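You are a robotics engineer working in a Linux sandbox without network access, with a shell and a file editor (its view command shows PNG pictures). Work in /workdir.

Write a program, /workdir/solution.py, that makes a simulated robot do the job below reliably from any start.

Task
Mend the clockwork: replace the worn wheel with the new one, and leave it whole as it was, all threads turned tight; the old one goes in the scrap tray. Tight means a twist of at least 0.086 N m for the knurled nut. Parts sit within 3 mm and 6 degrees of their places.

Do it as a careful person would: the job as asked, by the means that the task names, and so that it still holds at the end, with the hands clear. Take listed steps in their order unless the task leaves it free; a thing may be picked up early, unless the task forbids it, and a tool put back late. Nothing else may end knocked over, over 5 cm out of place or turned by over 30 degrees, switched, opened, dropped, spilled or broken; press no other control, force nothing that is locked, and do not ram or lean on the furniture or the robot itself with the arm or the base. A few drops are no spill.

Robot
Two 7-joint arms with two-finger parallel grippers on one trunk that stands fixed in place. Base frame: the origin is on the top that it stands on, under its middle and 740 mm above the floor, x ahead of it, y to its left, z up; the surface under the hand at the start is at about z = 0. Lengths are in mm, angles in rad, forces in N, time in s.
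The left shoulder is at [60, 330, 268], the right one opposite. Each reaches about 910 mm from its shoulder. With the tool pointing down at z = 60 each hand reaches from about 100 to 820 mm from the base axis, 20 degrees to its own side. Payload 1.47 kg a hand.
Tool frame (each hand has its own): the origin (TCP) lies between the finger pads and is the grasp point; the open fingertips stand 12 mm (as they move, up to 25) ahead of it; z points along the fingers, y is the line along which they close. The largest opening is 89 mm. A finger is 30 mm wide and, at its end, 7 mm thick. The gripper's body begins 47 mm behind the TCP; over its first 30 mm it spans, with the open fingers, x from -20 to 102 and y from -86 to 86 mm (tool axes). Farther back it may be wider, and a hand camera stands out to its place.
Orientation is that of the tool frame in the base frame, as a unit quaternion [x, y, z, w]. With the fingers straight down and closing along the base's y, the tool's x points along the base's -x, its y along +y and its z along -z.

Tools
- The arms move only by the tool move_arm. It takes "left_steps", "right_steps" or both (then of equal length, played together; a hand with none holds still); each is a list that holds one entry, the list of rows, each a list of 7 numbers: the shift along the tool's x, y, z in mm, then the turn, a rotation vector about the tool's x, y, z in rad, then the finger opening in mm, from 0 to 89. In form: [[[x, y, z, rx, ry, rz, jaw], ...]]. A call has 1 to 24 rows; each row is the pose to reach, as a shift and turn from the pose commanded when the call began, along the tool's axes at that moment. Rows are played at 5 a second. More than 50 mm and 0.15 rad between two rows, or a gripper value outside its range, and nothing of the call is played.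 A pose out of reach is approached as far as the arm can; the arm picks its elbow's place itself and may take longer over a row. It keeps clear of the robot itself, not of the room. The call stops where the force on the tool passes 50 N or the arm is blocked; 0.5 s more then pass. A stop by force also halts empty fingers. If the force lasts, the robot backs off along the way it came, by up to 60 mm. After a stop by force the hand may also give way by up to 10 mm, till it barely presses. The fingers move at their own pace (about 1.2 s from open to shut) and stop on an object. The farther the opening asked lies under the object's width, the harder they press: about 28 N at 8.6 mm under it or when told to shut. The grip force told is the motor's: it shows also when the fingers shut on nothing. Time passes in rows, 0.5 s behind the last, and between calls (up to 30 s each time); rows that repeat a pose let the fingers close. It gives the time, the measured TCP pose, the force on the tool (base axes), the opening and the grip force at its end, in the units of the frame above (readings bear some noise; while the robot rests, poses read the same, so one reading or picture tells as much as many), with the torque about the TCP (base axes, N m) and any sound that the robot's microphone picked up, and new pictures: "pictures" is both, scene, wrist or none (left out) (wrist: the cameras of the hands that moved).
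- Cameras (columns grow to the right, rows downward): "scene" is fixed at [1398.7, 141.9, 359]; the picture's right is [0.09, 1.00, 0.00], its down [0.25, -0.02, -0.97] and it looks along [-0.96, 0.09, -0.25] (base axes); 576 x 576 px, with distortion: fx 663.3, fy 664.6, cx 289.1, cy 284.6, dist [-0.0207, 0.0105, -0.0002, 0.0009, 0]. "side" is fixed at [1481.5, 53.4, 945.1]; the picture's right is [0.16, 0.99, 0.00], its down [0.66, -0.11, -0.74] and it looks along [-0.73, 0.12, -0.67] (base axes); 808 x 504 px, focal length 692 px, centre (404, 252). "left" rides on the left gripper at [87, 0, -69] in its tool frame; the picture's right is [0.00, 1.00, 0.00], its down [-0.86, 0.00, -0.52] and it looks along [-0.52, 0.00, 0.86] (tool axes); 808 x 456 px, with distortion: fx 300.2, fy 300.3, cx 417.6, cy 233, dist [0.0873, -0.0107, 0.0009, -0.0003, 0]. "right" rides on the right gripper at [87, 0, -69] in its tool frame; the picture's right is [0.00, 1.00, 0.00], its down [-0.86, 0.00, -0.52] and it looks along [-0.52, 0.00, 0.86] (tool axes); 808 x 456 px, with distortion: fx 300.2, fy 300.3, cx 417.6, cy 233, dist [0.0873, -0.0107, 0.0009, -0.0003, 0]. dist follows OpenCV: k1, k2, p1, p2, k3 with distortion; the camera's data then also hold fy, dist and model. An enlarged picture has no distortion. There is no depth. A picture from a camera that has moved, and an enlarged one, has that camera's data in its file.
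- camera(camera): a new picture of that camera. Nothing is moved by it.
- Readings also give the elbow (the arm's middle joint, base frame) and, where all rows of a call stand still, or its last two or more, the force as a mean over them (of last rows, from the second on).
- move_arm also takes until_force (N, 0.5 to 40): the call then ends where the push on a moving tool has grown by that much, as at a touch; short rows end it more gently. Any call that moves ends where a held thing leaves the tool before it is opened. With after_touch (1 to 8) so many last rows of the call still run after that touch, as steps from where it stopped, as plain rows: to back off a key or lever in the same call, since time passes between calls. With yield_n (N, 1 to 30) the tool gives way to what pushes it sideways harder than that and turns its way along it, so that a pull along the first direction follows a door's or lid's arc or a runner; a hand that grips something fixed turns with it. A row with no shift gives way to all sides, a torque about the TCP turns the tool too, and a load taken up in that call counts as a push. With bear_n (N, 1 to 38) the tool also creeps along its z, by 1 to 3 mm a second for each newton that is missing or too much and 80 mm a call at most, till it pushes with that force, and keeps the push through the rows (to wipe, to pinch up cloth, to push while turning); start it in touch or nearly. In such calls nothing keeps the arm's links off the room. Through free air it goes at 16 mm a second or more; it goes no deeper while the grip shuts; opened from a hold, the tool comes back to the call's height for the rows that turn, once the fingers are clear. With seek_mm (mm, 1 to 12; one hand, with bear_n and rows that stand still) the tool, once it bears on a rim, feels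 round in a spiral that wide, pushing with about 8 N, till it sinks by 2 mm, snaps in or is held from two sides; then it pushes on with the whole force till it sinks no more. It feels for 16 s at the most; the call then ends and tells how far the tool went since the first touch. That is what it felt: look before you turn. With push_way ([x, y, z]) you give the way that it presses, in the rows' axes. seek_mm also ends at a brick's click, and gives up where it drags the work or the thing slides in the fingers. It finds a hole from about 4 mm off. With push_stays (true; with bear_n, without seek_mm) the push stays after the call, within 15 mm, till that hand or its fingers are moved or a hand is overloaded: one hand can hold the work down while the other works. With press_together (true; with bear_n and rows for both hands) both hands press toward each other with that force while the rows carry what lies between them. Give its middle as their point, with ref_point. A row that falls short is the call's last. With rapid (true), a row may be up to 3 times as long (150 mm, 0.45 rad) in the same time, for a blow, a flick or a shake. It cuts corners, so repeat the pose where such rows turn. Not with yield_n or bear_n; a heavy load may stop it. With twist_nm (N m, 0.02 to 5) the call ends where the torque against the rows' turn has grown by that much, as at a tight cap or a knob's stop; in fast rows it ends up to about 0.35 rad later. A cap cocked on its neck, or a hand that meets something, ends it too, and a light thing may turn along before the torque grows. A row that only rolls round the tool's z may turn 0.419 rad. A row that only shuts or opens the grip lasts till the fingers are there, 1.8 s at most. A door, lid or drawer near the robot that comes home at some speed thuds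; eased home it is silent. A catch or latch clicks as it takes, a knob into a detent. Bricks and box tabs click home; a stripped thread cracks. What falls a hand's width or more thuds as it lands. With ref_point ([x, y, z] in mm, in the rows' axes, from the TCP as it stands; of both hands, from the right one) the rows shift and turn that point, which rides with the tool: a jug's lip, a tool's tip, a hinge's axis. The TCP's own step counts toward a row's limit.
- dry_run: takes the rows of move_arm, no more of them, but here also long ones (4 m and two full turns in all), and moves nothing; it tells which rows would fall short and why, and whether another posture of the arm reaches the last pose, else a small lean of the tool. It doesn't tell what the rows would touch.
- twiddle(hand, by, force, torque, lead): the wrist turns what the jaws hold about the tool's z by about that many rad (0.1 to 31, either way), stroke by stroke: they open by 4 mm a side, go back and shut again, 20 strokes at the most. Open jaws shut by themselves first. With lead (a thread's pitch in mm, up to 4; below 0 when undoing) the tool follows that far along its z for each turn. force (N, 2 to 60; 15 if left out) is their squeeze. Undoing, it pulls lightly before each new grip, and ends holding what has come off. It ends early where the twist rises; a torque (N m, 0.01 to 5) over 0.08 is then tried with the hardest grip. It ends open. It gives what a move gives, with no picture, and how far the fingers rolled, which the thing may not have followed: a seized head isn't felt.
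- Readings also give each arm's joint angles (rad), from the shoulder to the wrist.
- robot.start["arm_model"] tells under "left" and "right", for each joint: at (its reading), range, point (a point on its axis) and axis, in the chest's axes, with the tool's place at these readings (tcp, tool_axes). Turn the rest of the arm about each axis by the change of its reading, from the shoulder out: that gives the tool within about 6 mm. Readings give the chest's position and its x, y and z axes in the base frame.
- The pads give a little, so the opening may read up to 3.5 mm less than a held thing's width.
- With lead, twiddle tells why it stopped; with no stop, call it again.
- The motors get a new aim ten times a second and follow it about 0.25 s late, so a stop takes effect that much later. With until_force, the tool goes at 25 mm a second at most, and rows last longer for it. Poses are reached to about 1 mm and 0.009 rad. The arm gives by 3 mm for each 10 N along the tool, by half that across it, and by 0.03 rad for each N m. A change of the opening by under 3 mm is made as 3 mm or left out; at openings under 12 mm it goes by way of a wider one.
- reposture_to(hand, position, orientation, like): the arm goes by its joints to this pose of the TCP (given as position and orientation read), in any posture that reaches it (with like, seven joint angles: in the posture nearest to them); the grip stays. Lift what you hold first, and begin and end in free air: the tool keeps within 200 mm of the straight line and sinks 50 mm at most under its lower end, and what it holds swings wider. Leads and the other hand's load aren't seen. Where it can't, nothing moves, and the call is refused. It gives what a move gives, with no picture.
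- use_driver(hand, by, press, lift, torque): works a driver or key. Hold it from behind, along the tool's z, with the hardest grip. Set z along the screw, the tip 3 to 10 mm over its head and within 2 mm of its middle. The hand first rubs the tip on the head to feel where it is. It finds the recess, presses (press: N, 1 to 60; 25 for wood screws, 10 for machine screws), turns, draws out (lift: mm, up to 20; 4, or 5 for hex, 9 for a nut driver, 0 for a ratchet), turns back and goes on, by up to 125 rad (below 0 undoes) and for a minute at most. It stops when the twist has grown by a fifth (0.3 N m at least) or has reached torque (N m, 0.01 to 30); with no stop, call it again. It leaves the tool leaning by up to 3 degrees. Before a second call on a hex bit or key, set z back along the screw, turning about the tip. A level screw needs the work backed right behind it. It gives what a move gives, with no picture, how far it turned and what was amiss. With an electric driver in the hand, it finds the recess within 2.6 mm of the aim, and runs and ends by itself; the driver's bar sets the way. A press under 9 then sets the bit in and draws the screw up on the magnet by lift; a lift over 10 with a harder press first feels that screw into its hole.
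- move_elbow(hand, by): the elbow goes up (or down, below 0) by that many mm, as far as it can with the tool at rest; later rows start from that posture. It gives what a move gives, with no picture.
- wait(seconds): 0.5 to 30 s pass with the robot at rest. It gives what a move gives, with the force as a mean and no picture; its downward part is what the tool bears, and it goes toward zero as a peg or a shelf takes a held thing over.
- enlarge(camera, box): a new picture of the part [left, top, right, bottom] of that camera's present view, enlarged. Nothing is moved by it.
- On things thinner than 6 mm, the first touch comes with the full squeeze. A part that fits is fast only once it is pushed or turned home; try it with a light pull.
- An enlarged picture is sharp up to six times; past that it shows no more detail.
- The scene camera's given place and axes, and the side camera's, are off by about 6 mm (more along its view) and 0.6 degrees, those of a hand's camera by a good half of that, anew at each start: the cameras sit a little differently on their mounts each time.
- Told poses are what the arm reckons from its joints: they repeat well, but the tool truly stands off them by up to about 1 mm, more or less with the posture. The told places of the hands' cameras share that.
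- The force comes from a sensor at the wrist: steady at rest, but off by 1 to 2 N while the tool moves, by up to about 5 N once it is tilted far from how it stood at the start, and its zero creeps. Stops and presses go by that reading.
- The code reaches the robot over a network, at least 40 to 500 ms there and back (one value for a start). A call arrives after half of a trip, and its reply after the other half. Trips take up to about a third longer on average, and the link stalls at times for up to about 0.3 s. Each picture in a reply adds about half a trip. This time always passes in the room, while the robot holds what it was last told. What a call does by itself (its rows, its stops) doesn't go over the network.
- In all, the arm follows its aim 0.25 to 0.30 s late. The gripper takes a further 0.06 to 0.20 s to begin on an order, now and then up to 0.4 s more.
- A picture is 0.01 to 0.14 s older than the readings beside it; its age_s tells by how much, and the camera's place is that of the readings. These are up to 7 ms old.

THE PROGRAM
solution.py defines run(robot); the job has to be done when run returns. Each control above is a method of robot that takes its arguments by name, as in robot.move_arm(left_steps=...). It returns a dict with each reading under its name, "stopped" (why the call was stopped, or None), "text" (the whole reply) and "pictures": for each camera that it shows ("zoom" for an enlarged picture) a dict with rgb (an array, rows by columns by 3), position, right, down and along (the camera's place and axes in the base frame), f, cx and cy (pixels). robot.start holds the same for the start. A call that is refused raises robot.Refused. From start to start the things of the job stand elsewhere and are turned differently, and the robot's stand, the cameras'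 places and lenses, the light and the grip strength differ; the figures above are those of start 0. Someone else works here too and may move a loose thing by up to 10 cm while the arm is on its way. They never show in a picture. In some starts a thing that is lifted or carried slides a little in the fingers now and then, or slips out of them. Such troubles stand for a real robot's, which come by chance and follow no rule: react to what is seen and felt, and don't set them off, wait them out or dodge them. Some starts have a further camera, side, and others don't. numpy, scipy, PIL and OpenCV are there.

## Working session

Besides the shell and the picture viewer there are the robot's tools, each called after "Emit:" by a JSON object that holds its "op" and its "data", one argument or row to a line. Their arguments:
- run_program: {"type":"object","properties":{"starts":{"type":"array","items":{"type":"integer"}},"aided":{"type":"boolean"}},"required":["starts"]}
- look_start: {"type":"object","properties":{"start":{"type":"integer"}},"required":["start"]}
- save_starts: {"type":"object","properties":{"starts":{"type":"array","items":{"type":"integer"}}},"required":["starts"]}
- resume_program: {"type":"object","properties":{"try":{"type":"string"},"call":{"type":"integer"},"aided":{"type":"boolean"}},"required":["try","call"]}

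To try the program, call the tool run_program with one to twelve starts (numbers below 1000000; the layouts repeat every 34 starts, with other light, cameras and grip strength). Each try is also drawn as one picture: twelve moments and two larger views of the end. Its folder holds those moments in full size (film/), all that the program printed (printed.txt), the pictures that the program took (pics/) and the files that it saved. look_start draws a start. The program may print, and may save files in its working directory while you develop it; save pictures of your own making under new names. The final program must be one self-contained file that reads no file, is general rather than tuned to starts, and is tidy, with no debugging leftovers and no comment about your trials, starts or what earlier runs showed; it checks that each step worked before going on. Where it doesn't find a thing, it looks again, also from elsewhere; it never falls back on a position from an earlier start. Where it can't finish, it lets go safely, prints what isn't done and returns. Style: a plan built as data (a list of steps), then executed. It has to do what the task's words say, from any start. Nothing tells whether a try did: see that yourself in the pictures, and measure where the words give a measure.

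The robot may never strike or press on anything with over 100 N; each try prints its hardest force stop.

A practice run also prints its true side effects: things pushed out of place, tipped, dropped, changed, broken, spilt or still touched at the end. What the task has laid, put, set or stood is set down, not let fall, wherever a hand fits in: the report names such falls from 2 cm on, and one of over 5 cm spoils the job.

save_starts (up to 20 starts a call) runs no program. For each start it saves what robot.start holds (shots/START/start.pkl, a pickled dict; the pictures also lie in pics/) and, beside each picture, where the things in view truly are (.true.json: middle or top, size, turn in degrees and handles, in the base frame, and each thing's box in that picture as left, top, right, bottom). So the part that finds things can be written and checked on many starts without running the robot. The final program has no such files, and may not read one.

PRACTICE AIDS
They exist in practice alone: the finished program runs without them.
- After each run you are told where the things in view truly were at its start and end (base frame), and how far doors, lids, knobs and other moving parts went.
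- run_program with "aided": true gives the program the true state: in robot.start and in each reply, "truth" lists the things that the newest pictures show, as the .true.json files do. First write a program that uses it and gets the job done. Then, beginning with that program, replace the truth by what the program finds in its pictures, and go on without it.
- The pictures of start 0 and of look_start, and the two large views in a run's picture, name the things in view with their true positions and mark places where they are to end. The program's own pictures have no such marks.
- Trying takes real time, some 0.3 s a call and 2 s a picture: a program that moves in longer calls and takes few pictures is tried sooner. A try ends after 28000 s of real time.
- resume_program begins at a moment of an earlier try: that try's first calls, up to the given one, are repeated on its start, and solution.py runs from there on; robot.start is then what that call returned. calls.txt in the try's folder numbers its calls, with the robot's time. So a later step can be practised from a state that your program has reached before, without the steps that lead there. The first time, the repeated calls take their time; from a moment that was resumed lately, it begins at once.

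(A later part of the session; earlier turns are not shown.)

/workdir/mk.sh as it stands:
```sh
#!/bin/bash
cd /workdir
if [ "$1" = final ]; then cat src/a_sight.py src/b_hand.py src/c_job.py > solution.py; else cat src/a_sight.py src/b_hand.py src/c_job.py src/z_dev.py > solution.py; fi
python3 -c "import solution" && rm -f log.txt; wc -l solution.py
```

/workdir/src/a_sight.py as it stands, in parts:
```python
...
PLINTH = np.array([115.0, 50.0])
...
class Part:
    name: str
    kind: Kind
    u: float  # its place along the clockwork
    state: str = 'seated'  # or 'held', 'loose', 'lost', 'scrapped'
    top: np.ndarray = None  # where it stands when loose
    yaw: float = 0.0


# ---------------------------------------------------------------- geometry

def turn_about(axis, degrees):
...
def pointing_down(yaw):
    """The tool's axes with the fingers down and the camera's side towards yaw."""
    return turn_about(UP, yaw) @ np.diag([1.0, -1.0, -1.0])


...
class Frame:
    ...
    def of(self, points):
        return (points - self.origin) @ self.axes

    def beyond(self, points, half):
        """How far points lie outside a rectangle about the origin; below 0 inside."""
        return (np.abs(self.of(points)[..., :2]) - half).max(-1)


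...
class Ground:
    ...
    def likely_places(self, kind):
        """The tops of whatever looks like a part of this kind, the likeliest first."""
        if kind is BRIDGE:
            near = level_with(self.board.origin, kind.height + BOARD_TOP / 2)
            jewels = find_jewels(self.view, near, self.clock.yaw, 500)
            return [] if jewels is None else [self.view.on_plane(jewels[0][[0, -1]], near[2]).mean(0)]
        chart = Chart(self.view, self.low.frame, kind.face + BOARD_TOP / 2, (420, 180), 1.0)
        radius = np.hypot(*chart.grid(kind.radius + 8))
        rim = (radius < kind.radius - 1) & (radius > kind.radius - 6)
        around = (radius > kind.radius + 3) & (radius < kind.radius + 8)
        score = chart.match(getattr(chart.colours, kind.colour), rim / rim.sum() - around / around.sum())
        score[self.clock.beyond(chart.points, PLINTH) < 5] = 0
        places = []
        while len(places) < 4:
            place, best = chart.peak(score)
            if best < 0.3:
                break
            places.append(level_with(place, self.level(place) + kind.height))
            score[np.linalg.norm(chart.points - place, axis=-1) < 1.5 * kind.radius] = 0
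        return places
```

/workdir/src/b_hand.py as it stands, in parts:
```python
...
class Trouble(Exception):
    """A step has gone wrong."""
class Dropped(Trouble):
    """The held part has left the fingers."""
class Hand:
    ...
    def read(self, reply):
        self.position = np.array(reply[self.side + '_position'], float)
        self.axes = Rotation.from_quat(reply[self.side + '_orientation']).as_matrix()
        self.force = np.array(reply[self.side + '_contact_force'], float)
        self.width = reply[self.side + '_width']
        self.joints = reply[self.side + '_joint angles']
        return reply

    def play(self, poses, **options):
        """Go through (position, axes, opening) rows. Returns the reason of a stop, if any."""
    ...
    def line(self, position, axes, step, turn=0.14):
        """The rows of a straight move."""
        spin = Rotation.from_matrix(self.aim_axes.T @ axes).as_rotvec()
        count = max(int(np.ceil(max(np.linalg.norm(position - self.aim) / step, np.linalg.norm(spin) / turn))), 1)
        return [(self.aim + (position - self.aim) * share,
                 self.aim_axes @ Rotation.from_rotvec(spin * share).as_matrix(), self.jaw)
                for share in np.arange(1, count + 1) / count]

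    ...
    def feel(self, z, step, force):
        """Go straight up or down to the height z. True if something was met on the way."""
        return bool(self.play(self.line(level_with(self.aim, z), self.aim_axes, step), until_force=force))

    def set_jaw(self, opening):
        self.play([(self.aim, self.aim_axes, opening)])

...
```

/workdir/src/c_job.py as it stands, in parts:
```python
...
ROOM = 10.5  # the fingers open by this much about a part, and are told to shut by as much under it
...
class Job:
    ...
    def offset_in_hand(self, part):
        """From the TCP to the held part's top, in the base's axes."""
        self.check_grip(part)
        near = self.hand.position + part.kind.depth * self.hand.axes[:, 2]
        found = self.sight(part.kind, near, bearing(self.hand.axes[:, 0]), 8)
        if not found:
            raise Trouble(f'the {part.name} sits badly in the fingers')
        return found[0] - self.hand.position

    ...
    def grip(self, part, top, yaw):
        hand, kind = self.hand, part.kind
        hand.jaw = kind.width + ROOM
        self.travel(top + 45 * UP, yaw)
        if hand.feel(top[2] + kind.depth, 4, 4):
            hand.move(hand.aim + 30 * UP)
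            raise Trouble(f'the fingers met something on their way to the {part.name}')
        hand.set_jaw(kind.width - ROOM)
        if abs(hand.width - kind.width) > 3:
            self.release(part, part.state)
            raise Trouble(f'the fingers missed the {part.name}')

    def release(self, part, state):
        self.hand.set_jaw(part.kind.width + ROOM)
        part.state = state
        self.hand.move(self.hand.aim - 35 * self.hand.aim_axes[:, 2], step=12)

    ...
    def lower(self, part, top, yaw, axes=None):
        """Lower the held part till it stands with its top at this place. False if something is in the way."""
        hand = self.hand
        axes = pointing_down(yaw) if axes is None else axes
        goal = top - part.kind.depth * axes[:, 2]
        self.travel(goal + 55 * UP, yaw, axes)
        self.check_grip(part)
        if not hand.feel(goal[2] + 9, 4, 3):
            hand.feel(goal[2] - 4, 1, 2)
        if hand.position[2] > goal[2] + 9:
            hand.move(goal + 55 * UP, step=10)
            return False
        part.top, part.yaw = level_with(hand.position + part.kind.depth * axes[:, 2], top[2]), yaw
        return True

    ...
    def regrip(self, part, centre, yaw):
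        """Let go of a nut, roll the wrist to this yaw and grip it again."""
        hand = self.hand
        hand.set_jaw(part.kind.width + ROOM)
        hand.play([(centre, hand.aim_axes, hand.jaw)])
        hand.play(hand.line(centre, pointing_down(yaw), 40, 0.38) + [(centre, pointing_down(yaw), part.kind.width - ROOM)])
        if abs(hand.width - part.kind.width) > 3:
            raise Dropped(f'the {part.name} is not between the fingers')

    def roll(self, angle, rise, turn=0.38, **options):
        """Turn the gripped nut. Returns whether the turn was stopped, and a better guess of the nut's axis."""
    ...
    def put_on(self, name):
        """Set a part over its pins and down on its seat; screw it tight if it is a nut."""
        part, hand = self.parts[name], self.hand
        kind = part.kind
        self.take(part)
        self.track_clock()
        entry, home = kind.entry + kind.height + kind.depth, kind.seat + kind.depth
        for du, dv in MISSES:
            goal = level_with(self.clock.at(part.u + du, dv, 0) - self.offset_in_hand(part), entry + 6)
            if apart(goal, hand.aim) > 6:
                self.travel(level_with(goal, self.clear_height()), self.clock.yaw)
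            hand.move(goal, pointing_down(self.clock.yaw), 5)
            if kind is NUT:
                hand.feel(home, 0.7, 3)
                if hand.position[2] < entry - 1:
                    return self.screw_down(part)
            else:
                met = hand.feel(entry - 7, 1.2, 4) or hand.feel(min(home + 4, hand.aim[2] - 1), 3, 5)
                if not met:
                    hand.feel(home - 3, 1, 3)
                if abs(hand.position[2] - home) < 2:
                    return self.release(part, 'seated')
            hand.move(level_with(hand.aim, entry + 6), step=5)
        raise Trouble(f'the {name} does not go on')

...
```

View /workdir/v/m.png

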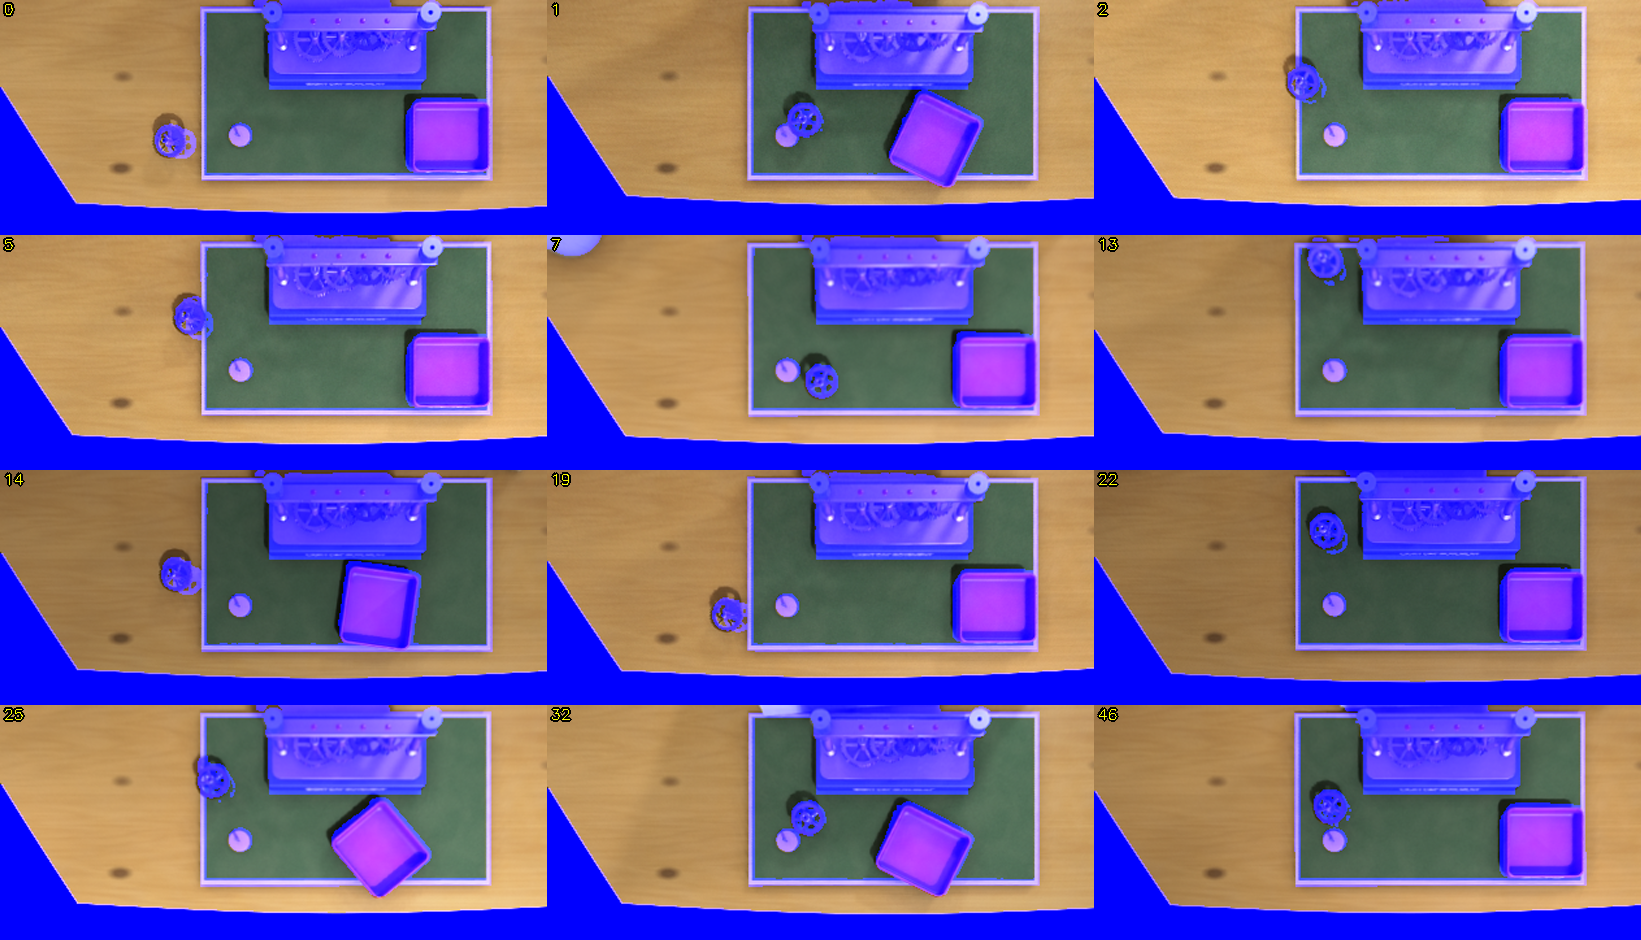

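```bash
cd /workdir; python3 - <<'E'
s=open('src/a_sight.py').read()
s=s.replace("        score[self.clock.beyond(chart.points, PLINTH) < 5] = 0\n","        score[(self.clock.beyond(chart.points, PLINTH) < 5) | (self.clock.of(chart.points)[..., 1] > 55)] = 0\n")
open('src/a_sight.py','w').write(s)
E
./mk.sh
```

```text
956 solution.py
```

Emit:
{"op": "run_program", "data": {
  "starts": [1]
}}

```text
start 1: the program crashed; ended at 11 s after 4 calls; force stops 0; side effects: none; picture: runs/016_start1/film.png
truly, at the start (base frame, mm): barrel wheel middle [502.0, 212.0, 50.0], turned 45.0 degrees; six spoke wheel middle [527.0, 238.0, 53.0], turned 45.0 degrees; escape wheel middle [572.0, 282.0, 60.0], turned 45.0 degrees; new wheel middle [521.0, 79.0, 33.0], turned 89.0 degrees; movement bridge middle [534.0, 244.0, 85.0], turned 45.0 degrees; knurled nut middle [469.0, 179.0, 98.0], turned 45.0 degrees; knurled nut middle [599.0, 309.0, 98.0], turned 45.0 degrees; worn wheel middle [551.0, 261.0, 57.0], turned 45.0 degrees; scrap tray top [672.0, 191.0, 16.0], turned -71.0 degrees; clock leaflet middle [349.0, 448.0, 133.0], turned 56.0 degrees; clockwork middle [534.0, 244.0, 55.0], turned 45.0 degrees; green project board middle [576.0, 202.0, 16.0], turned 45.0 degrees; scrap tray middle [672.0, 191.0, 23.0], turned -71.0 degrees
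truly, at the end (base frame, mm): barrel wheel middle [502.0, 212.0, 50.0], turned 45.0 degrees; six spoke wheel middle [527.0, 238.0, 53.0], turned 45.0 degrees; escape wheel middle [572.0, 282.0, 60.0], turned 45.0 degrees; new wheel middle [521.0, 79.0, 33.0], turned 89.0 degrees; movement bridge middle [534.0, 244.0, 85.0], turned 45.0 degrees; knurled nut middle [469.0, 179.0, 98.0], turned 45.0 degrees; knurled nut middle [599.0, 309.0, 98.0], turned 45.0 degrees; worn wheel middle [551.0, 261.0, 57.0], turned 45.0 degrees; scrap tray top [672.0, 191.0, 16.0], turned -71.0 degrees; clockwork middle [534.0, 244.0, 55.0], turned 45.0 degrees; scrap tray middle [672.0, 191.0, 23.0], turned -71.0 degrees; green project board middle [576.0, 202.0, 16.0], turned 45.0 degrees
Traceback (most recent call last):
  File "solution.py", line 956, in run
    _run(_Proxy(robot))
    ~~~~^^^^^^^^^^^^^^^
  File "solution.py", line 902, in run
    action(job, *arguments)
    ~~~~~~^^^^^^^^^^^^^^^^^
  File "solution.py", line 789, in get_ready
    view = self.look()
  File "solution.py", line 532, in look
    return View(self.hand.read(self.robot.camera(camera='left'))['pictures']['left'], self.mount, self.gains)
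                ~~~~~~~~~~~~~~^^^^^^^^^^^^^^^^^^^^^^^^^^^^^^^^^^
  File "solution.py", line 922, in g
    r = f(self, *a, **k); after(self, r, *a, **k); return r
  File "solution.py", line 416, in read
    self.position = np.array(reply[self.side + '_position'], float)
                             ~~~~~^^^^^^^^^^^^^^^^^^^^^^^^^
KeyError: 'left_position'
```

```bash
cd /workdir; sed -i "s/View(self.hand.read(self.robot.camera(camera='left'))\['pictures'\]/View(self.robot.camera(camera='left')['pictures']/" src/c_job.py; ./mk.sh
```

```text
956 solution.py
```

Emit:
{"op": "run_program", "data": {
  "starts": [1]
}}

```text
start 1: the program ran to its end; ended at 763 s after 441 calls; force stops 0; side effects: none; picture: runs/017_start1/film.png
truly, at the start (base frame, mm): barrel wheel middle [502.0, 212.0, 50.0], turned 45.0 degrees; six spoke wheel middle [527.0, 238.0, 53.0], turned 45.0 degrees; escape wheel middle [572.0, 282.0, 60.0], turned 45.0 degrees; new wheel middle [521.0, 79.0, 33.0], turned 89.0 degrees; movement bridge middle [534.0, 244.0, 85.0], turned 45.0 degrees; knurled nut middle [469.0, 179.0, 98.0], turned 45.0 degrees; knurled nut middle [599.0, 309.0, 98.0], turned 45.0 degrees; worn wheel middle [551.0, 261.0, 57.0], turned 45.0 degrees; scrap tray top [672.0, 191.0, 16.0], turned -71.0 degrees; clock leaflet middle [349.0, 448.0, 133.0], turned 56.0 degrees; clockwork middle [534.0, 244.0, 55.0], turned 45.0 degrees; green project board middle [576.0, 202.0, 16.0], turned 45.0 degrees; scrap tray middle [672.0, 191.0, 23.0], turned -71.0 degrees
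truly, at the end (base frame, mm): barrel wheel middle [501.0, 213.0, 50.0], turned 45.0 degrees; six spoke wheel middle [527.0, 238.0, 53.0], turned 45.0 degrees; escape wheel middle [571.0, 283.0, 60.0], turned 45.0 degrees; new wheel middle [550.0, 262.0, 57.0], turned 89.0 degrees; movement bridge middle [533.0, 244.0, 84.0], turned 45.0 degrees; knurled nut middle [468.0, 180.0, 98.0], turned 74.0 degrees; knurled nut middle [598.0, 309.0, 98.0], turned 71.0 degrees; worn wheel middle [660.0, 192.0, 37.0], turned 1.0 degrees; scrap tray top [672.0, 191.0, 16.0], turned -71.0 degrees; clockwork middle [533.0, 244.0, 55.0], turned 45.0 degrees; scrap tray middle [672.0, 191.0, 23.0], turned -71.0 degrees; green project board middle [576.0, 202.0, 16.0], turned 45.0 degrees; clock leaflet middle [349.0, 448.0, 133.0], turned 56.0 degrees
The clockwork is mended.
```

```bash
cd /workdir; d=$(ls -d runs/* | tail -1); wc -l $d/log.txt; grep -v '  roll' $d/log.txt | sed 's/array//g; s/np.float64//g' | cut -c1-150 | head -150
```

```text
181 runs/017_start1/log.txt
  20   32.9  clock [532.31 244.41] 44.93
  22   34.4    rings 0.89
  22   34.4   sight (([-92.06,  -0.6 , 106.  ]), ([ 0.38, -0.46,  0.  ]), (44.9))
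  24   37.9   feel to 118.5 False p [467.9 178.9 118.4] e [ 0.35 -0.12 -0.1 ] F [ 0.   0.2 -0.3] Tz 0.0 w 34.0
  25   39.3   grip p [467.7 178.9 118.2] e [ 0.15 -0.12 -0.3 ] F [-0.1  0.2  0.1] Tz 0.05 w 23.7 gf 26.6
  62  110.0   feel to 127.9 True p [467.6 179.2 121.9] e [-0.22 -0.12  0.  ] F [-0.2 -0.2 -0.1] Tz 0.01 w 23.7
  68  119.2   feel to 128.3 True p [467.9 179.4 121.9] e [0.09 0.09 0.  ] F [ 0.   0.1 -0.2] Tz 0.0 w 23.3
  74  128.8   feel to 128.7 True p [468.  179.5 122.9] e [0.21 0.19 0.  ] F [ 0.  -0.1 -0.1] Tz 0.0 w 23.7
  80  138.3   feel to 129.0 True p [468.3 179.8 123. ] e [0.52 0.52 0.  ] F [0.1 0.3 0. ] Tz 0.0 w 23.7
  86  148.1   feel to 129.4 False p [467.8 179.7 128.7] e [ 0.03  0.39 -0.71] F [-0.1  0.  -0.7] Tz -0.02 w 23.3
  90  155.5   feel to 49.5 False p [547.5 116.4  48.8] e [ 0.19  0.21 -0.7 ] F [-0.1 -0.1 -0.8] Tz -0.01 w 23.3
  91  158.5   feel to 36.5 True p [547.6 116.2  40.3] e [0.29 0.01 0.  ] F [ 0.   0.  -0.2] Tz 0.0 w 23.3
  91  158.5  lower near nut True [ -79.95 -101.41   28.  ] p [547.6 116.2  40.3] e [0.29 0.01 0.  ] F [ 0.   0.  -0.2] Tz 0.0 w 23.3
  93  161.1 RELEASE near nut loose
  98  169.1  clock [532.21 244.35] 44.93
 100  170.5    rings 0.90
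 100  170.5   sight (([ 91.83,  -0.42, 106.  ]), ([ 0.18, -0.41,  0.  ]), (44.9))
 102  173.9   feel to 118.5 False p [597.1 308.8 118.3] e [-0.27 -0.09 -0.2 ] F [ 0.1 -0.2  0. ] Tz -0.01 w 33.7
 103  175.3   grip p [597.5 308.6 118.5] e [ 0.13 -0.29 -0.  ] F [ 1.5 -0.8  0.1] Tz -0.05 w 23.7 gf 27.9
 140  246.2   feel to 127.9 True p [597.9 309.3 121.9] e [-0.03  0.16  0.  ] F [ 0.1 -0.3 -0.1] Tz -0.02 w 23.7
 146  255.6   feel to 128.3 True p [598.  309.3 122.3] e [0.04 0.22 0.  ] F [ 0.1 -0.3 -0.4] Tz 0.0 w 23.3
 152  265.1   feel to 128.7 True p [597.6 309.1 122.6] e [-0.37  0.05  0.  ] F [ 0.2 -0.2  0. ] Tz 0.0 w 23.7
 158  274.5   feel to 129.0 True p [598.1 309.5 122.7] e [0.1  0.45 0.  ] F [-0.2  1.1 -0.2] Tz 0.01 w 23.7
 164  284.6   feel to 129.4 False p [598.2 308.9 129.9] e [ 0.22 -0.35  0.49] F [ 0.1  0.3 -0.7] Tz -0.01 w 23.3
 168  292.4   feel to 49.5 False p [584.1 152.9  49.6] e [ 0.26 -0.19  0.1 ] F [ 0.1 -0.2 -0.4] Tz -0.01 w 23.3
 169  295.3   feel to 36.5 True p [584.5 152.9  40.2] e [ 0.66 -0.19  0.  ] F [0.2 0.1 0.3] Tz -0.01 w 23.3
 169  295.3  lower far nut True [ -27.89 -101.03   28.  ] p [584.5 152.9  40.2] e [ 0.66 -0.19  0.  ] F [0.2 0.1 0.3] Tz -0.01 w 23.3
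 171  297.7 RELEASE far nut loose
 176  305.8  clock [532.14 244.15] 44.97
 179  309.9   feel to 108.0 False p [532.2 243.8 107.6] e [-0.03 -0.32 -0.4 ] F [ 0.2  0.1 -0.2] Tz 0.0 w 30.3
 180  311.3   grip p [532.1 243.8 107.6] e [-0.13 -0.32 -0.4 ] F [-0.2  0.6  0.3] Tz 0.04 w 20.0 gf 27.9
 181  313.5   feel to 130.0 False p [533.  244.1 129.1] e [ 0.77 -0.02 -0.9 ] F [ 0.2 -0.4 -2.2] Tz -0.01 w 20.0
 185  322.5   feel to 38.0 False p [364.4  35.7  37.9] e [ 0.05 -0.24 -0.1 ] F [ 0.1  0.  -2.1] Tz -0.01 w 20.0
 186  325.4   feel to 25.0 True p [364.8  35.7  30.5] e [ 0.45 -0.24  0.  ] F [-0.1 -0.2 -1.9] Tz 0.0 w 20.0
 186  325.4  lower bridge True [-265.82  -28.75   11.  ] p [364.8  35.7  30.5] e [ 0.45 -0.24  0.  ] F [-0.1 -0.2 -1.9] Tz 0.0 w 20.0
 188  327.8 RELEASE bridge loose
 193  335.1  clock [532.12 244.4 ] 44.98
 196  339.4   feel to 98.5 False p [570.1 282.5  98.2] e [-0.28 -0.06 -0.3 ] F [-0.2 -0.2 -0.1] Tz 0.0 w 23.7
 197  340.6   grip p [570.3 282.1  98.3] e [-0.08 -0.46 -0.2 ] F [ 0.9 -1.3 -0.3] Tz -0.01 w 12.9 gf 25.7
 198  344.8   feel to 151.0 False p [569.9 282.2 150.5] e [-0.48 -0.36 -0.5 ] F [ 0.  -0.4 -0.9] Tz 0.0 w 12.9
 202  354.8   feel to 71.5 False p [478.6 -59.3  71.3] e [-0.27 -0.26 -0.2 ] F [-0.3 -0.2 -0.8] Tz 0.0 w 12.9
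 203  357.7   feel to 58.5 True p [478.6 -59.5  62.5] e [-0.27 -0.46  0.  ] F [ 0.  -0.4 -0.1] Tz 0.0 w 12.9
 203  357.7  lower escape wheel True [-252.2  -177.15   48.  ] p [478.6 -59.5  62.5] e [-0.27 -0.46  0.  ] F [ 0.  -0.4 -0.1] Tz 0.0 w 12.9
 205  360.3 RELEASE escape wheel loose
 210  368.3  clock [532.14 244.39] 44.98
 212  371.6   feel to 91.5 False p [549.  261.4  91.2] e [-0.09 -0.03 -0.3 ] F [ 0.2 -0.4 -0.6] Tz 0.0 w 23.3
 213  373.1   grip p [549.2 261.2  91.4] e [ 0.11 -0.23 -0.1 ] F [ 0.6 -1.3 -0.5] Tz 0.0 w 12.9 gf 27.3
 214  377.2   feel to 144.0 False p [549.3 261.4 144.1] e [ 0.21 -0.03  0.1 ] F [-0.5 -0.6 -1.1] Tz 0.0 w 12.9
 219  385.2   feel to 80.5 False p [658.8 192.4  80.8] e [0.29 0.03 0.3 ] F [ 0.1 -0.4 -1.1] Tz 0.0 w 12.9
 220  388.1   feel to 67.5 True p [658.9 192.3  71.5] e [ 0.39 -0.07  0.  ] F [ 0.  -0.4 -0.3] Tz 0.0 w 12.9
 220  388.1  lower worn wheel True [  52.67 -125.95   57.  ] p [658.9 192.3  71.5] e [ 0.39 -0.07  0.  ] F [ 0.  -0.4 -0.3] Tz 0.0 w 12.9
 222  390.7 RELEASE worn wheel scrapped
 227  397.4    rings 0.70
 227  397.4   sight (([-126.17, -108.43,   53.  ]), ([ 2.01,  0.55, -0.  ]), (45.0))
 229  398.7    rings 0.68
 229  398.7   sight (([-126.36, -108.13,   53.  ]), ([-0.35,  0.07,  0.  ]), (45.0))
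 229  398.7  pinpoint new wheel True [519.18  78.59  53.  ]
 231  402.0   feel to 67.5 False p [519.5  78.3  67.1] e [ 0.21 -0.35 -0.4 ] F [-0.3 -0.5  0.2] Tz 0.0 w 23.3
 232  403.2   grip p [519.6  78.3  67.1] e [ 0.31 -0.35 -0.4 ] F [ 0.3 -0.5  0. ] Tz 0.0 w 12.9 gf 27.0
 237  410.2  clock [532.18 244.28] 44.98
 238  410.2    rings 0.80
 238  410.2   sight (([ 18.55,  -0.05, 152.8 ]), ([-0.4 , -0.03,  0.  ]), (44.9))
 238  410.2   inhand [-0.31 -0.27 14.5 ]
 240  415.0   feel to 133.0 False p [549.1 261.  133.9] e [-0.46 -0.33  0.9 ] F [-0.5 -2.9 -0.1] Tz -0.01 w 12.9
 241  418.2   feel to 95.5 False p [548.8 260.7  95.8] e [-0.76 -0.63  0.3 ] F [-0.8 -3.5 -0.6] Tz 0.0 w 12.9
 242  420.3   feel to 88.5 True p [548.9 260.7  91. ] e [-0.66 -0.63  0.  ] F [-0.6 -1.8  0.2] Tz 0.01 w 12.9
 244  422.9 RELEASE new wheel seated
 247  426.6    rings 0.68
 247  426.6   sight (([-253.04, -176.59,   48.  ]), ([-0.57, -0.  ,  0.  ]), (45.0))
 249  427.9    rings 0.61
 249  427.9   sight (([-252.77, -176.64,   48.  ]), ([0.23, 0.16, 0.  ]), (45.0))
 249  427.9  pinpoint escape wheel True [478.26 -59.34  48.  ]
 251  431.2   feel to 62.5 False p [478.6 -59.6  62.8] e [ 0.33 -0.35  0.3 ] F [-0.2 -0.2 -0.1] Tz 0.0 w 23.3
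 252  432.4   grip p [478.5 -59.6  62.9] e [ 0.23 -0.35  0.4 ] F [-0.4 -0.3 -0.2] Tz -0.01 w 12.9 gf 27.1
 256  439.8  clock [532.12 244.36] 44.95
 257  439.8    rings 0.74
 257  439.8   sight (([ 19.72,  -0.24, 160.1 ]), ([0.14, 0.12, 0.  ]), (45.0))
 257  439.8   inhand [ 0.19  0.01 14.5 ]
 260  445.8   feel to 140.0 False p [570.  282.3 139.8] e [-0.18 -0.05 -0.2 ] F [-0.1 -0.4 -0.8] Tz 0.0 w 12.9
 261  449.0   feel to 102.5 False p [570.1 282.3 102. ] e [-0.08 -0.05 -0.5 ] F [ 0.3 -0.6 -0.7] Tz 0.01 w 12.9
 262  450.7   feel to 95.5 True p [570.7 282.   98.6] e [ 0.52 -0.35  0.  ] F [-0.1 -0.7  0.1] Tz 0.0 w 12.9
 264  453.3 RELEASE escape wheel seated
 268  458.5   sight (([-265.77,  -30.28,   11.  ]), ([ 0.61, -0.52,  0.  ]), (-45.2))
 270  459.8   sight (([-266.15,  -29.98,   11.  ]), ([-0.48, -0.05,  0.  ]), (-45.2))
 270  459.8  pinpoint bridge True [364.93  35.13  11.  ]
 272  463.0   feel to 29.0 False p [364.6  35.1  29.5] e [-0.16  0.06  0.5 ] F [-0.1 -0.5 -0.2] Tz 0.01 w 30.0
 273  464.4   grip p [364.4  35.1  29.4] e [-0.36  0.06  0.4 ] F [ 0.2  0.1 -0.3] Tz 0.03 w 20.0 gf 26.3
 277  471.5  clock [532.28 244.66] 44.98
 278  471.5   sight (([ 20.23,   0.65, 131.9 ]), ([0.75, 1.03, 0.  ]), (44.8))
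 278  471.5   inhand [ 1.26 -0.19 18.  ]
 281  476.9   feel to 119.0 False p [532.1 243.9 118.7] e [ 0.62  0.23 -0.3 ] F [ 0.3 -0.6 -1.9] Tz 0.03 w 20.0
 282  478.1   feel to 112.0 False p [531.7 243.9 111.6] e [ 0.22  0.23 -0.4 ] F [ 0.6 -0.6 -2.2] Tz 0.05 w 20.0
 283  479.9   feel to 105.0 True p [531.7 243.8 108.7] e [0.22 0.13 0.  ] F [ 0.2 -0.6 -1.8] Tz 0.02 w 20.0
 285  482.3 RELEASE bridge seated
 287  483.7    rings 0.93
 287  483.7   sight (([ -28.92, -101.41,   28.  ]), ([-0.99, -0.41,  0.  ]), (44.9))
 289  485.0    rings 0.01
 289  485.0   sight None
 289  485.0  pinpoint far nut False [583.51 152.49  28.  ]
 294  493.3    rings 0.91
 294  493.3   sight (([ -49.15, -163.81,   28.  ]), ([ 0.57, -0.1 , -0.  ]), (45.0))
 296  494.6    rings 0.90
 296  494.6   sight (([ -49.31, -163.79,   28.  ]), ([-0.12, -0.1 ,  0.  ]), (45.0))
 296  494.6  pinpoint far nut True [613.19  93.96  28.  ]
 298  498.1   feel to 40.5 False p [613.1  93.9  40.6] e [ 0.03 -0.03  0.1 ] F [ 0.  -0.4  0. ] Tz 0.0 w 33.7
 299  499.3   grip p [613.1  93.8  40.8] e [ 0.03 -0.13  0.3 ] F [-0.3 -0.5  0.1] Tz 0.0 w 23.3 gf 27.4
 303  505.1  clock [532.08 244.59] 44.98
 304  505.1    rings 0.93
 304  505.1   sight (([ 19.12,   0.78, 137.5 ]), ([0.03, 0.45, 0.  ]), (44.9))
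 304  505.1   inhand [ 0.33 -0.3  12.5 ]
 307  511.3   feel to 118.5 True p [596.8 309.  123.2] e [-0.24 -0.09  0.  ] F [-0.1 -0.3 -0.5] Tz 0.0 w 23.3
 366  623.8 RELEASE far nut seated
 368  629.0    rings 0.93
 368  629.0   sight (([ -80.43, -101.4 ,   28.  ]), ([-0.73, -0.19, -0.  ]), (44.9))
 370  630.3    rings 0.93
 370  630.3   sight (([ -80.14, -101.45,   28.  ]), ([0.23, 0.17, 0.  ]), (44.9))
 370  630.3  pinpoint near nut True [547.1  116.18  28.  ]
 372  633.8   feel to 40.5 False p [546.9 115.8  40.4] e [-0.2  -0.32 -0.1 ] F [-0.3 -0.2 -0.1] Tz 0.0 w 34.4
 373  635.2   grip p [547.  116.   40.4] e [-0.1  -0.12 -0.1 ] F [-0.3 -0.5 -0.2] Tz 0.0 w 23.3 gf 25.7
 377  640.7  clock [532.14 244.54] 45.1
 378  640.7    rings 0.93
 378  640.7   sight (([ 18.97,   0.62, 137.8 ]), ([-0.18, -0.37,  0.  ]), (45.2))
 378  640.7   inhand [-0.39  0.13 12.5 ]
 381  647.3   feel to 118.5 True p [467.  179.4 123.3] e [-0.35 -0.36  0.  ] F [-1.9 -0.7 -0.9] Tz 0.0 w 23.3
 440  760.3 RELEASE near nut seated
```

```bash
cd /workdir; d=runs/017_start1; grep '  roll' $d/log.txt | sed 's/array//g; s/np.float64//g; s/  */ /g' | cut -c1-150 | awk 'NR<=14 || NR>28'; ls $d/pics | wc -l
```

```text
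 29 47.1 roll False yaw 45 p [468.4 179.9 118.2] e [ 0.85 0.88 -0.68] F [ 2.7 1.8 -0.3] Tz -0.02 w 23.7 c [-91.78 -0.61 118.88]
 33 54.5 roll False yaw 45 p [468.1 179.2 119. ] e [ 0.33 0.04 -0.26] F [-0.2 -0.4 0.2] Tz 0.01 w 23.7 c [-91.81 -0.62 119.26]
 37 62.0 roll False yaw 45 p [468.3 179.5 119.2] e [ 0.55 0.37 -0.43] F [0.3 0.3 0.3] Tz 0.01 w 23.7 c [-91.78 -0.62 119.63]
 41 69.6 roll False yaw 45 p [468.2 179.5 119.5] e [ 0.42 0.35 -0.51] F [0.7 0.6 0.2] Tz 0.01 w 23.3 c [-91.7 -0.63 120.01]
 45 76.8 roll False yaw 45 p [468. 179.4 120.2] e [ 0.17 0.2 -0.19] F [0. 0.1 0.3] Tz 0.0 w 23.7 c [-91.7 -0.62 120.39]
 49 85.0 roll False yaw 45 p [468.3 179.6 120.4] e [ 0.47 0.39 -0.37] F [0.4 0.3 0.1] Tz 0.01 w 23.7 c [-91.66 -0.63 120.77]
 53 93.9 roll False yaw 45 p [468.1 179.6 121. ] e [ 0.23 0.37 -0.14] F [-0.1 0.9 0.2] Tz -0.01 w 23.3 c [-91.61 -0.57 121.14]
 57 101.3 roll False yaw 45 p [468. 179.4 121. ] e [ 0.14 0.09 -0.52] F [-0.5 0.2 -0.2] Tz 0.0 w 23.7 c [-91.63 -0.53 121.52]
 61 108.9 roll False yaw 45 p [467.6 179.2 121.9] e [-0.22 -0.12 -0. ] F [-0.1 -0.2 0.4] Tz 0.0 w 23.7 c [-91.65 -0.54 121.9 ]
 67 118.2 roll False yaw 45 p [467.9 179.4 121.9] e [ 0.09 0.09 -0.38] F [-0.2 0. 0.3] Tz 0.0 w 23.3 c [-91.66 -0.52 122.28]
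 73 127.8 roll False yaw 45 p [468. 179.5 122.9] e [0.21 0.19 0.24] F [-0.2 -0.3 0. ] Tz -0.02 w 23.7 c [-91.69 -0.53 122.66]
 79 137.3 roll False yaw 45 p [468.3 179.8 123. ] e [ 0.52 0.52 -0.03] F [-0.1 0.4 0.2] Tz -0.01 w 23.7 c [-91.67 -0.5 123.03]
 85 146.3 roll False yaw 45 p [467.9 179.7 122.9] e [ 0.13 0.39 -0.51] F [ 0.2 -0.1 -0.1] Tz 0.0 w 23.3 c [-91.67 -0.52 123.41]
 107 183.1 roll False yaw 45 p [598.4 309.7 118.9] e [1.03 0.81 0.02] F [ 2.7 -0.7 -0.1] Tz -0.01 w 23.7 c [ 91.83 -0.53 118.88]
 316 528.6 roll False yaw -125 p [597.7 309.8 122.6] e [0.27 0.39 0.53] F [ 0.2 -0.1 -0.1] Tz 0.02 w 23.7 c [ 92.06 -0.36 122.07]
 320 536.2 roll False yaw -125 p [597.5 309.4 122.3] e [ 0.05 -0. 0.61] F [ 0.1 -0.1 -0.3] Tz -0.01 w 23.3 c [ 92.06 -0.37 121.69]
 324 543.6 roll False yaw -125 p [597.8 309.8 121.7] e [0.34 0.41 0.39] F [ 0.5 -0.7 -0.3] Tz 0.01 w 23.7 c [ 92.05 -0.44 121.31]
 328 551.4 roll False yaw -125 p [597.6 309.5 121. ] e [0.1 0.16 0.07] F [ 0.2 -0.5 -0.7] Tz 0.01 w 23.7 c [ 92.03 -0.48 120.93]
 332 558.8 roll False yaw -125 p [597.6 309.6 120.8] e [0.09 0.3 0.24] F [ 0.2 -0.5 -0.5] Tz -0.02 w 23.3 c [ 92.01 -0.52 120.56]
 336 566.2 roll False yaw -125 p [597.5 309.9 120.5] e [-0.03 0.64 0.32] F [ 0.3 -0.6 -0.2] Tz 0.01 w 23.7 c [ 92. -0.57 120.18]
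 340 573.8 roll False yaw -125 p [597.5 310. 120.2] e [-0.05 0.79 0.4 ] F [ 0.7 -0.3 -0.4] Tz -0.01 w 23.7 c [ 92.02 -0.63 119.8 ]
 344 581.3 roll False yaw -125 p [597.5 309.7 119.7] e [-0.11 0.51 0.28] F [-0.1 -0.4 -0.2] Tz -0.01 w 23.3 c [ 91.99 -0.65 119.42]
 348 588.7 roll False yaw -125 p [597.5 309.6 119.5] e [-0.1 0.45 0.46] F [-0.4 -0.3 -0.3] Tz -0.01 w 23.7 c [ 91.95 -0.64 119.04]
 352 596.3 roll False yaw -125 p [597.5 309.5 119. ] e [-0.07 0.37 0.33] F [-0.6 -0.3 0. ] Tz -0.01 w 23.7 c [ 91.9 -0.62 118.67]
 356 603.8 roll True yaw -88 p [597.7 309.9 118.7] e [0. 0. 0.] F [-0.1 -0.4 0. ] Tz -0.04 w 23.7 c [ 91.87 -0.64 118.29]
 360 610.8 roll False yaw -125 p [597.1 308.7 118.3] e [-0.41 -0.37 0.01] F [-2. -0.6 0.1] Tz 0.11 w 23.7 c [ 91.73 -0.56 118.29]
 364 621.2 roll False yaw -125 p [597.3 309. 118.6] e [-0.05 -0.03 0.31] F [ 0.1 0.5 -0.4] Tz 0.1 w 23.7 c [ 91.76 -0.54 118.29]
 382 650.0 roll False yaw -125 p [467.7 180.3 122.8] e [ 0.35 0.54 -0.12] F [-1.4 2.5 0. ] Tz 0.02 w 23.3 c [-91.56 0.39 122.92]
 386 657.6 roll False yaw -125 p [467.5 180. 122.3] e [ 0.26 0.04 -0.24] F [-0.6 -0.1 0.1] Tz 0.01 w 23.7 c [-91.6 0.42 122.54]
 390 665.0 roll False yaw -125 p [467.4 180. 122.5] e [0.21 0.05 0.33] F [-0.6 -0.5 -0.3] Tz -0.01 w 23.7 c [-91.66 0.43 122.17]
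 394 672.5 roll False yaw -125 p [467.1 179.8 122. ] e [-0.04 -0.11 0.21] F [-0.4 -0.2 -0.2] Tz -0.02 w 23.3 c [-91.7 0.44 121.79]
 398 679.7 roll False yaw -125 p [467.2 179.9 121.2] e [ 0.09 0. -0.21] F [-0.5 0.4 -0.1] Tz 0.0 w 23.7 c [-91.7 0.49 121.41]
 402 687.3 roll False yaw -125 p [467.3 180.1 120.7] e [ 0.23 0.17 -0.33] F [-0.2 0. -0.3] Tz -0.01 w 23.7 c [-91.71 0.5 121.03]
 406 694.9 roll False yaw -125 p [467.4 180.2 120.8] e [0.35 0.27 0.14] F [ 0.8 -0.5 -0.1] Tz 0.01 w 23.3 c [-91.7 0.43 120.66]
 410 702.5 roll False yaw -125 p [467.5 180.2 119.9] e [ 0.38 0.31 -0.38] F [-0.3 -0.4 -0.2] Tz -0.02 w 23.7 c [-91.74 0.42 120.28]
 414 710.2 roll False yaw -125 p [467.3 179.8 120. ] e [ 0.21 -0.06 0.1 ] F [-0.8 -0.4 0.1] Tz -0.02 w 23.7 c [-91.8 0.44 119.9 ]
 418 717.8 roll False yaw -125 p [467.4 180.1 119.3] e [ 0.37 0.28 -0.22] F [-0.2 0.9 -0.1] Tz -0.01 w 23.3 c [-91.76 0.51 119.52]
 422 725.2 roll False yaw -125 p [467.1 179.5 119.6] e [ 0.09 -0.4 0.46] F [-1.6 0.4 2.7] Tz 0.0 w 23.7 c [-91.83 0.62 119.14]
 426 732.8 roll False yaw -125 p [467.4 179.7 118.6] e [ 0.52 -0.23 -0.17] F [-0.4 0.4 -0.2] Tz -0.01 w 23.7 c [-91.83 0.66 118.77]
 430 740.0 roll True yaw -86 p [467.4 179.3 118. ] e [0. 0. 0.] F [-0.5 -0.6 0. ] Tz -0.11 w 23.7 c [-91.89 0.66 118.39]
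 434 747.2 roll False yaw -124 p [467. 179.5 118.6] e [ 0.19 -0.41 0.21] F [-0.1 -0.4 -0.3] Tz 0.18 w 23.7 c [-91.92 0.64 118.39]
 438 757.7 roll False yaw -124 p [467.4 179.9 118.2] e [ 0.6 0.02 -0.19] F [ 0.3 -0.8 -0.3] Tz 0.11 w 23.7 c [-91.95 0.58 118.39]
96
```

View /workdir/runs/017_start1/film.png

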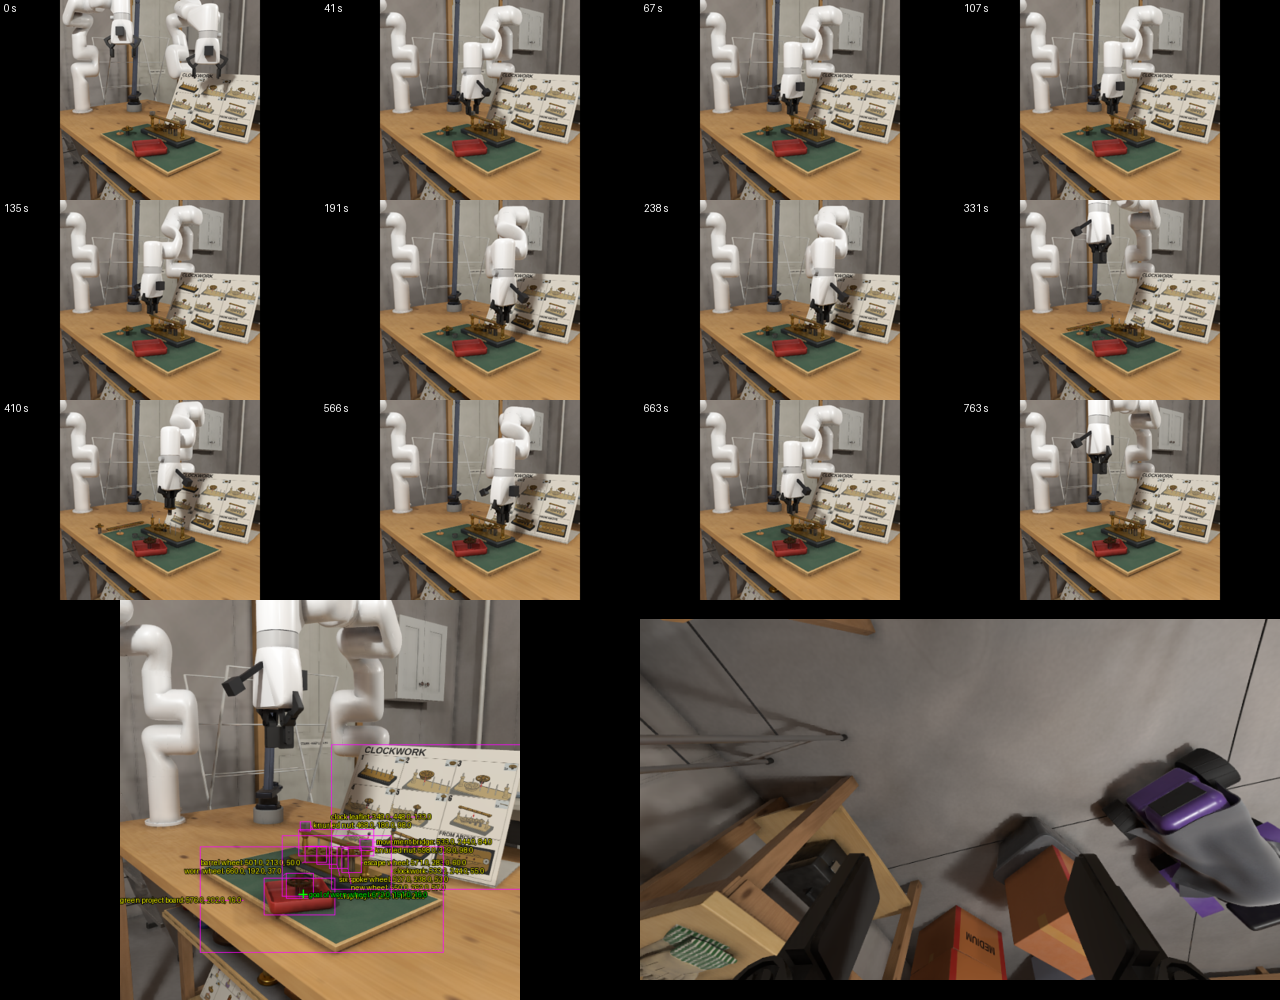

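```bash
cd /workdir; python3 - <<'E'
s=open('src/c_job.py').read()
old=s[s.index("        hand.set_jaw(part.kind.width + ROOM)\n        hand.play([(centre, hand.aim_axes, hand.jaw)])"):s.index("        if abs(hand.width - part.kind.width) > 3:\n            raise Dropped(f'the {part.name} is not between the fingers')\n\n    def roll")]
s=s.replace(old,'''        wide, axes = part.kind.width + ROOM, pointing_down(yaw)
        rows = [(hand.aim, hand.aim_axes, wide), (centre, hand.aim_axes, wide)]
        rows += [(centre, rolled, wide) for _, rolled, _ in hand.line(centre, axes, 40, 0.38)]
        hand.play(rows + [(centre, axes, part.kind.width - ROOM)])
''')
s=s.replace('''            raise Trouble(f'the fingers missed the {part.name}')
''','''            raise Trouble(f'the fingers missed the {part.name}')
        part.depth = hand.position[2] - top[2]
''')
s=s.replace("near = self.hand.position + part.kind.depth * self.hand.axes[:, 2]","near = self.hand.position + part.depth * self.hand.axes[:, 2]")
s=s.replace("hand.feel(goal[2] - 4, 1, 2)","hand.feel(goal[2] - 4, 1, 3)").replace("hand.feel(home - 3, 1, 3)","hand.feel(home - 3, 1, 4)")
open('src/c_job.py','w').write(s)
s=open('src/a_sight.py').read()
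s=s.replace("    yaw: float = 0.0\n\n\n# ---","    yaw: float = 0.0\n    depth: float = 0.0  # of its top beyond the TCP, as it was gripped\n\n\n# ---")
open('src/a_sight.py','w').write(s)
E
./mk.sh; cat > lg.sh <<'E'
#!/bin/bash
# lg.sh runprefix [pattern]
for d in runs/$1*; do echo "== $d $(tail -1 $d/calls.txt)"; grep -E "${2:-TROUBLE|STOP|SOUND|JOINTS|False \[|inhand}" $d/log.txt | sed 's/array//g; s/np.float64//g; s/  */ /g' | cut -c1-${3:-170}; done
E
chmod +x lg.sh
```

```text
959 solution.py
```

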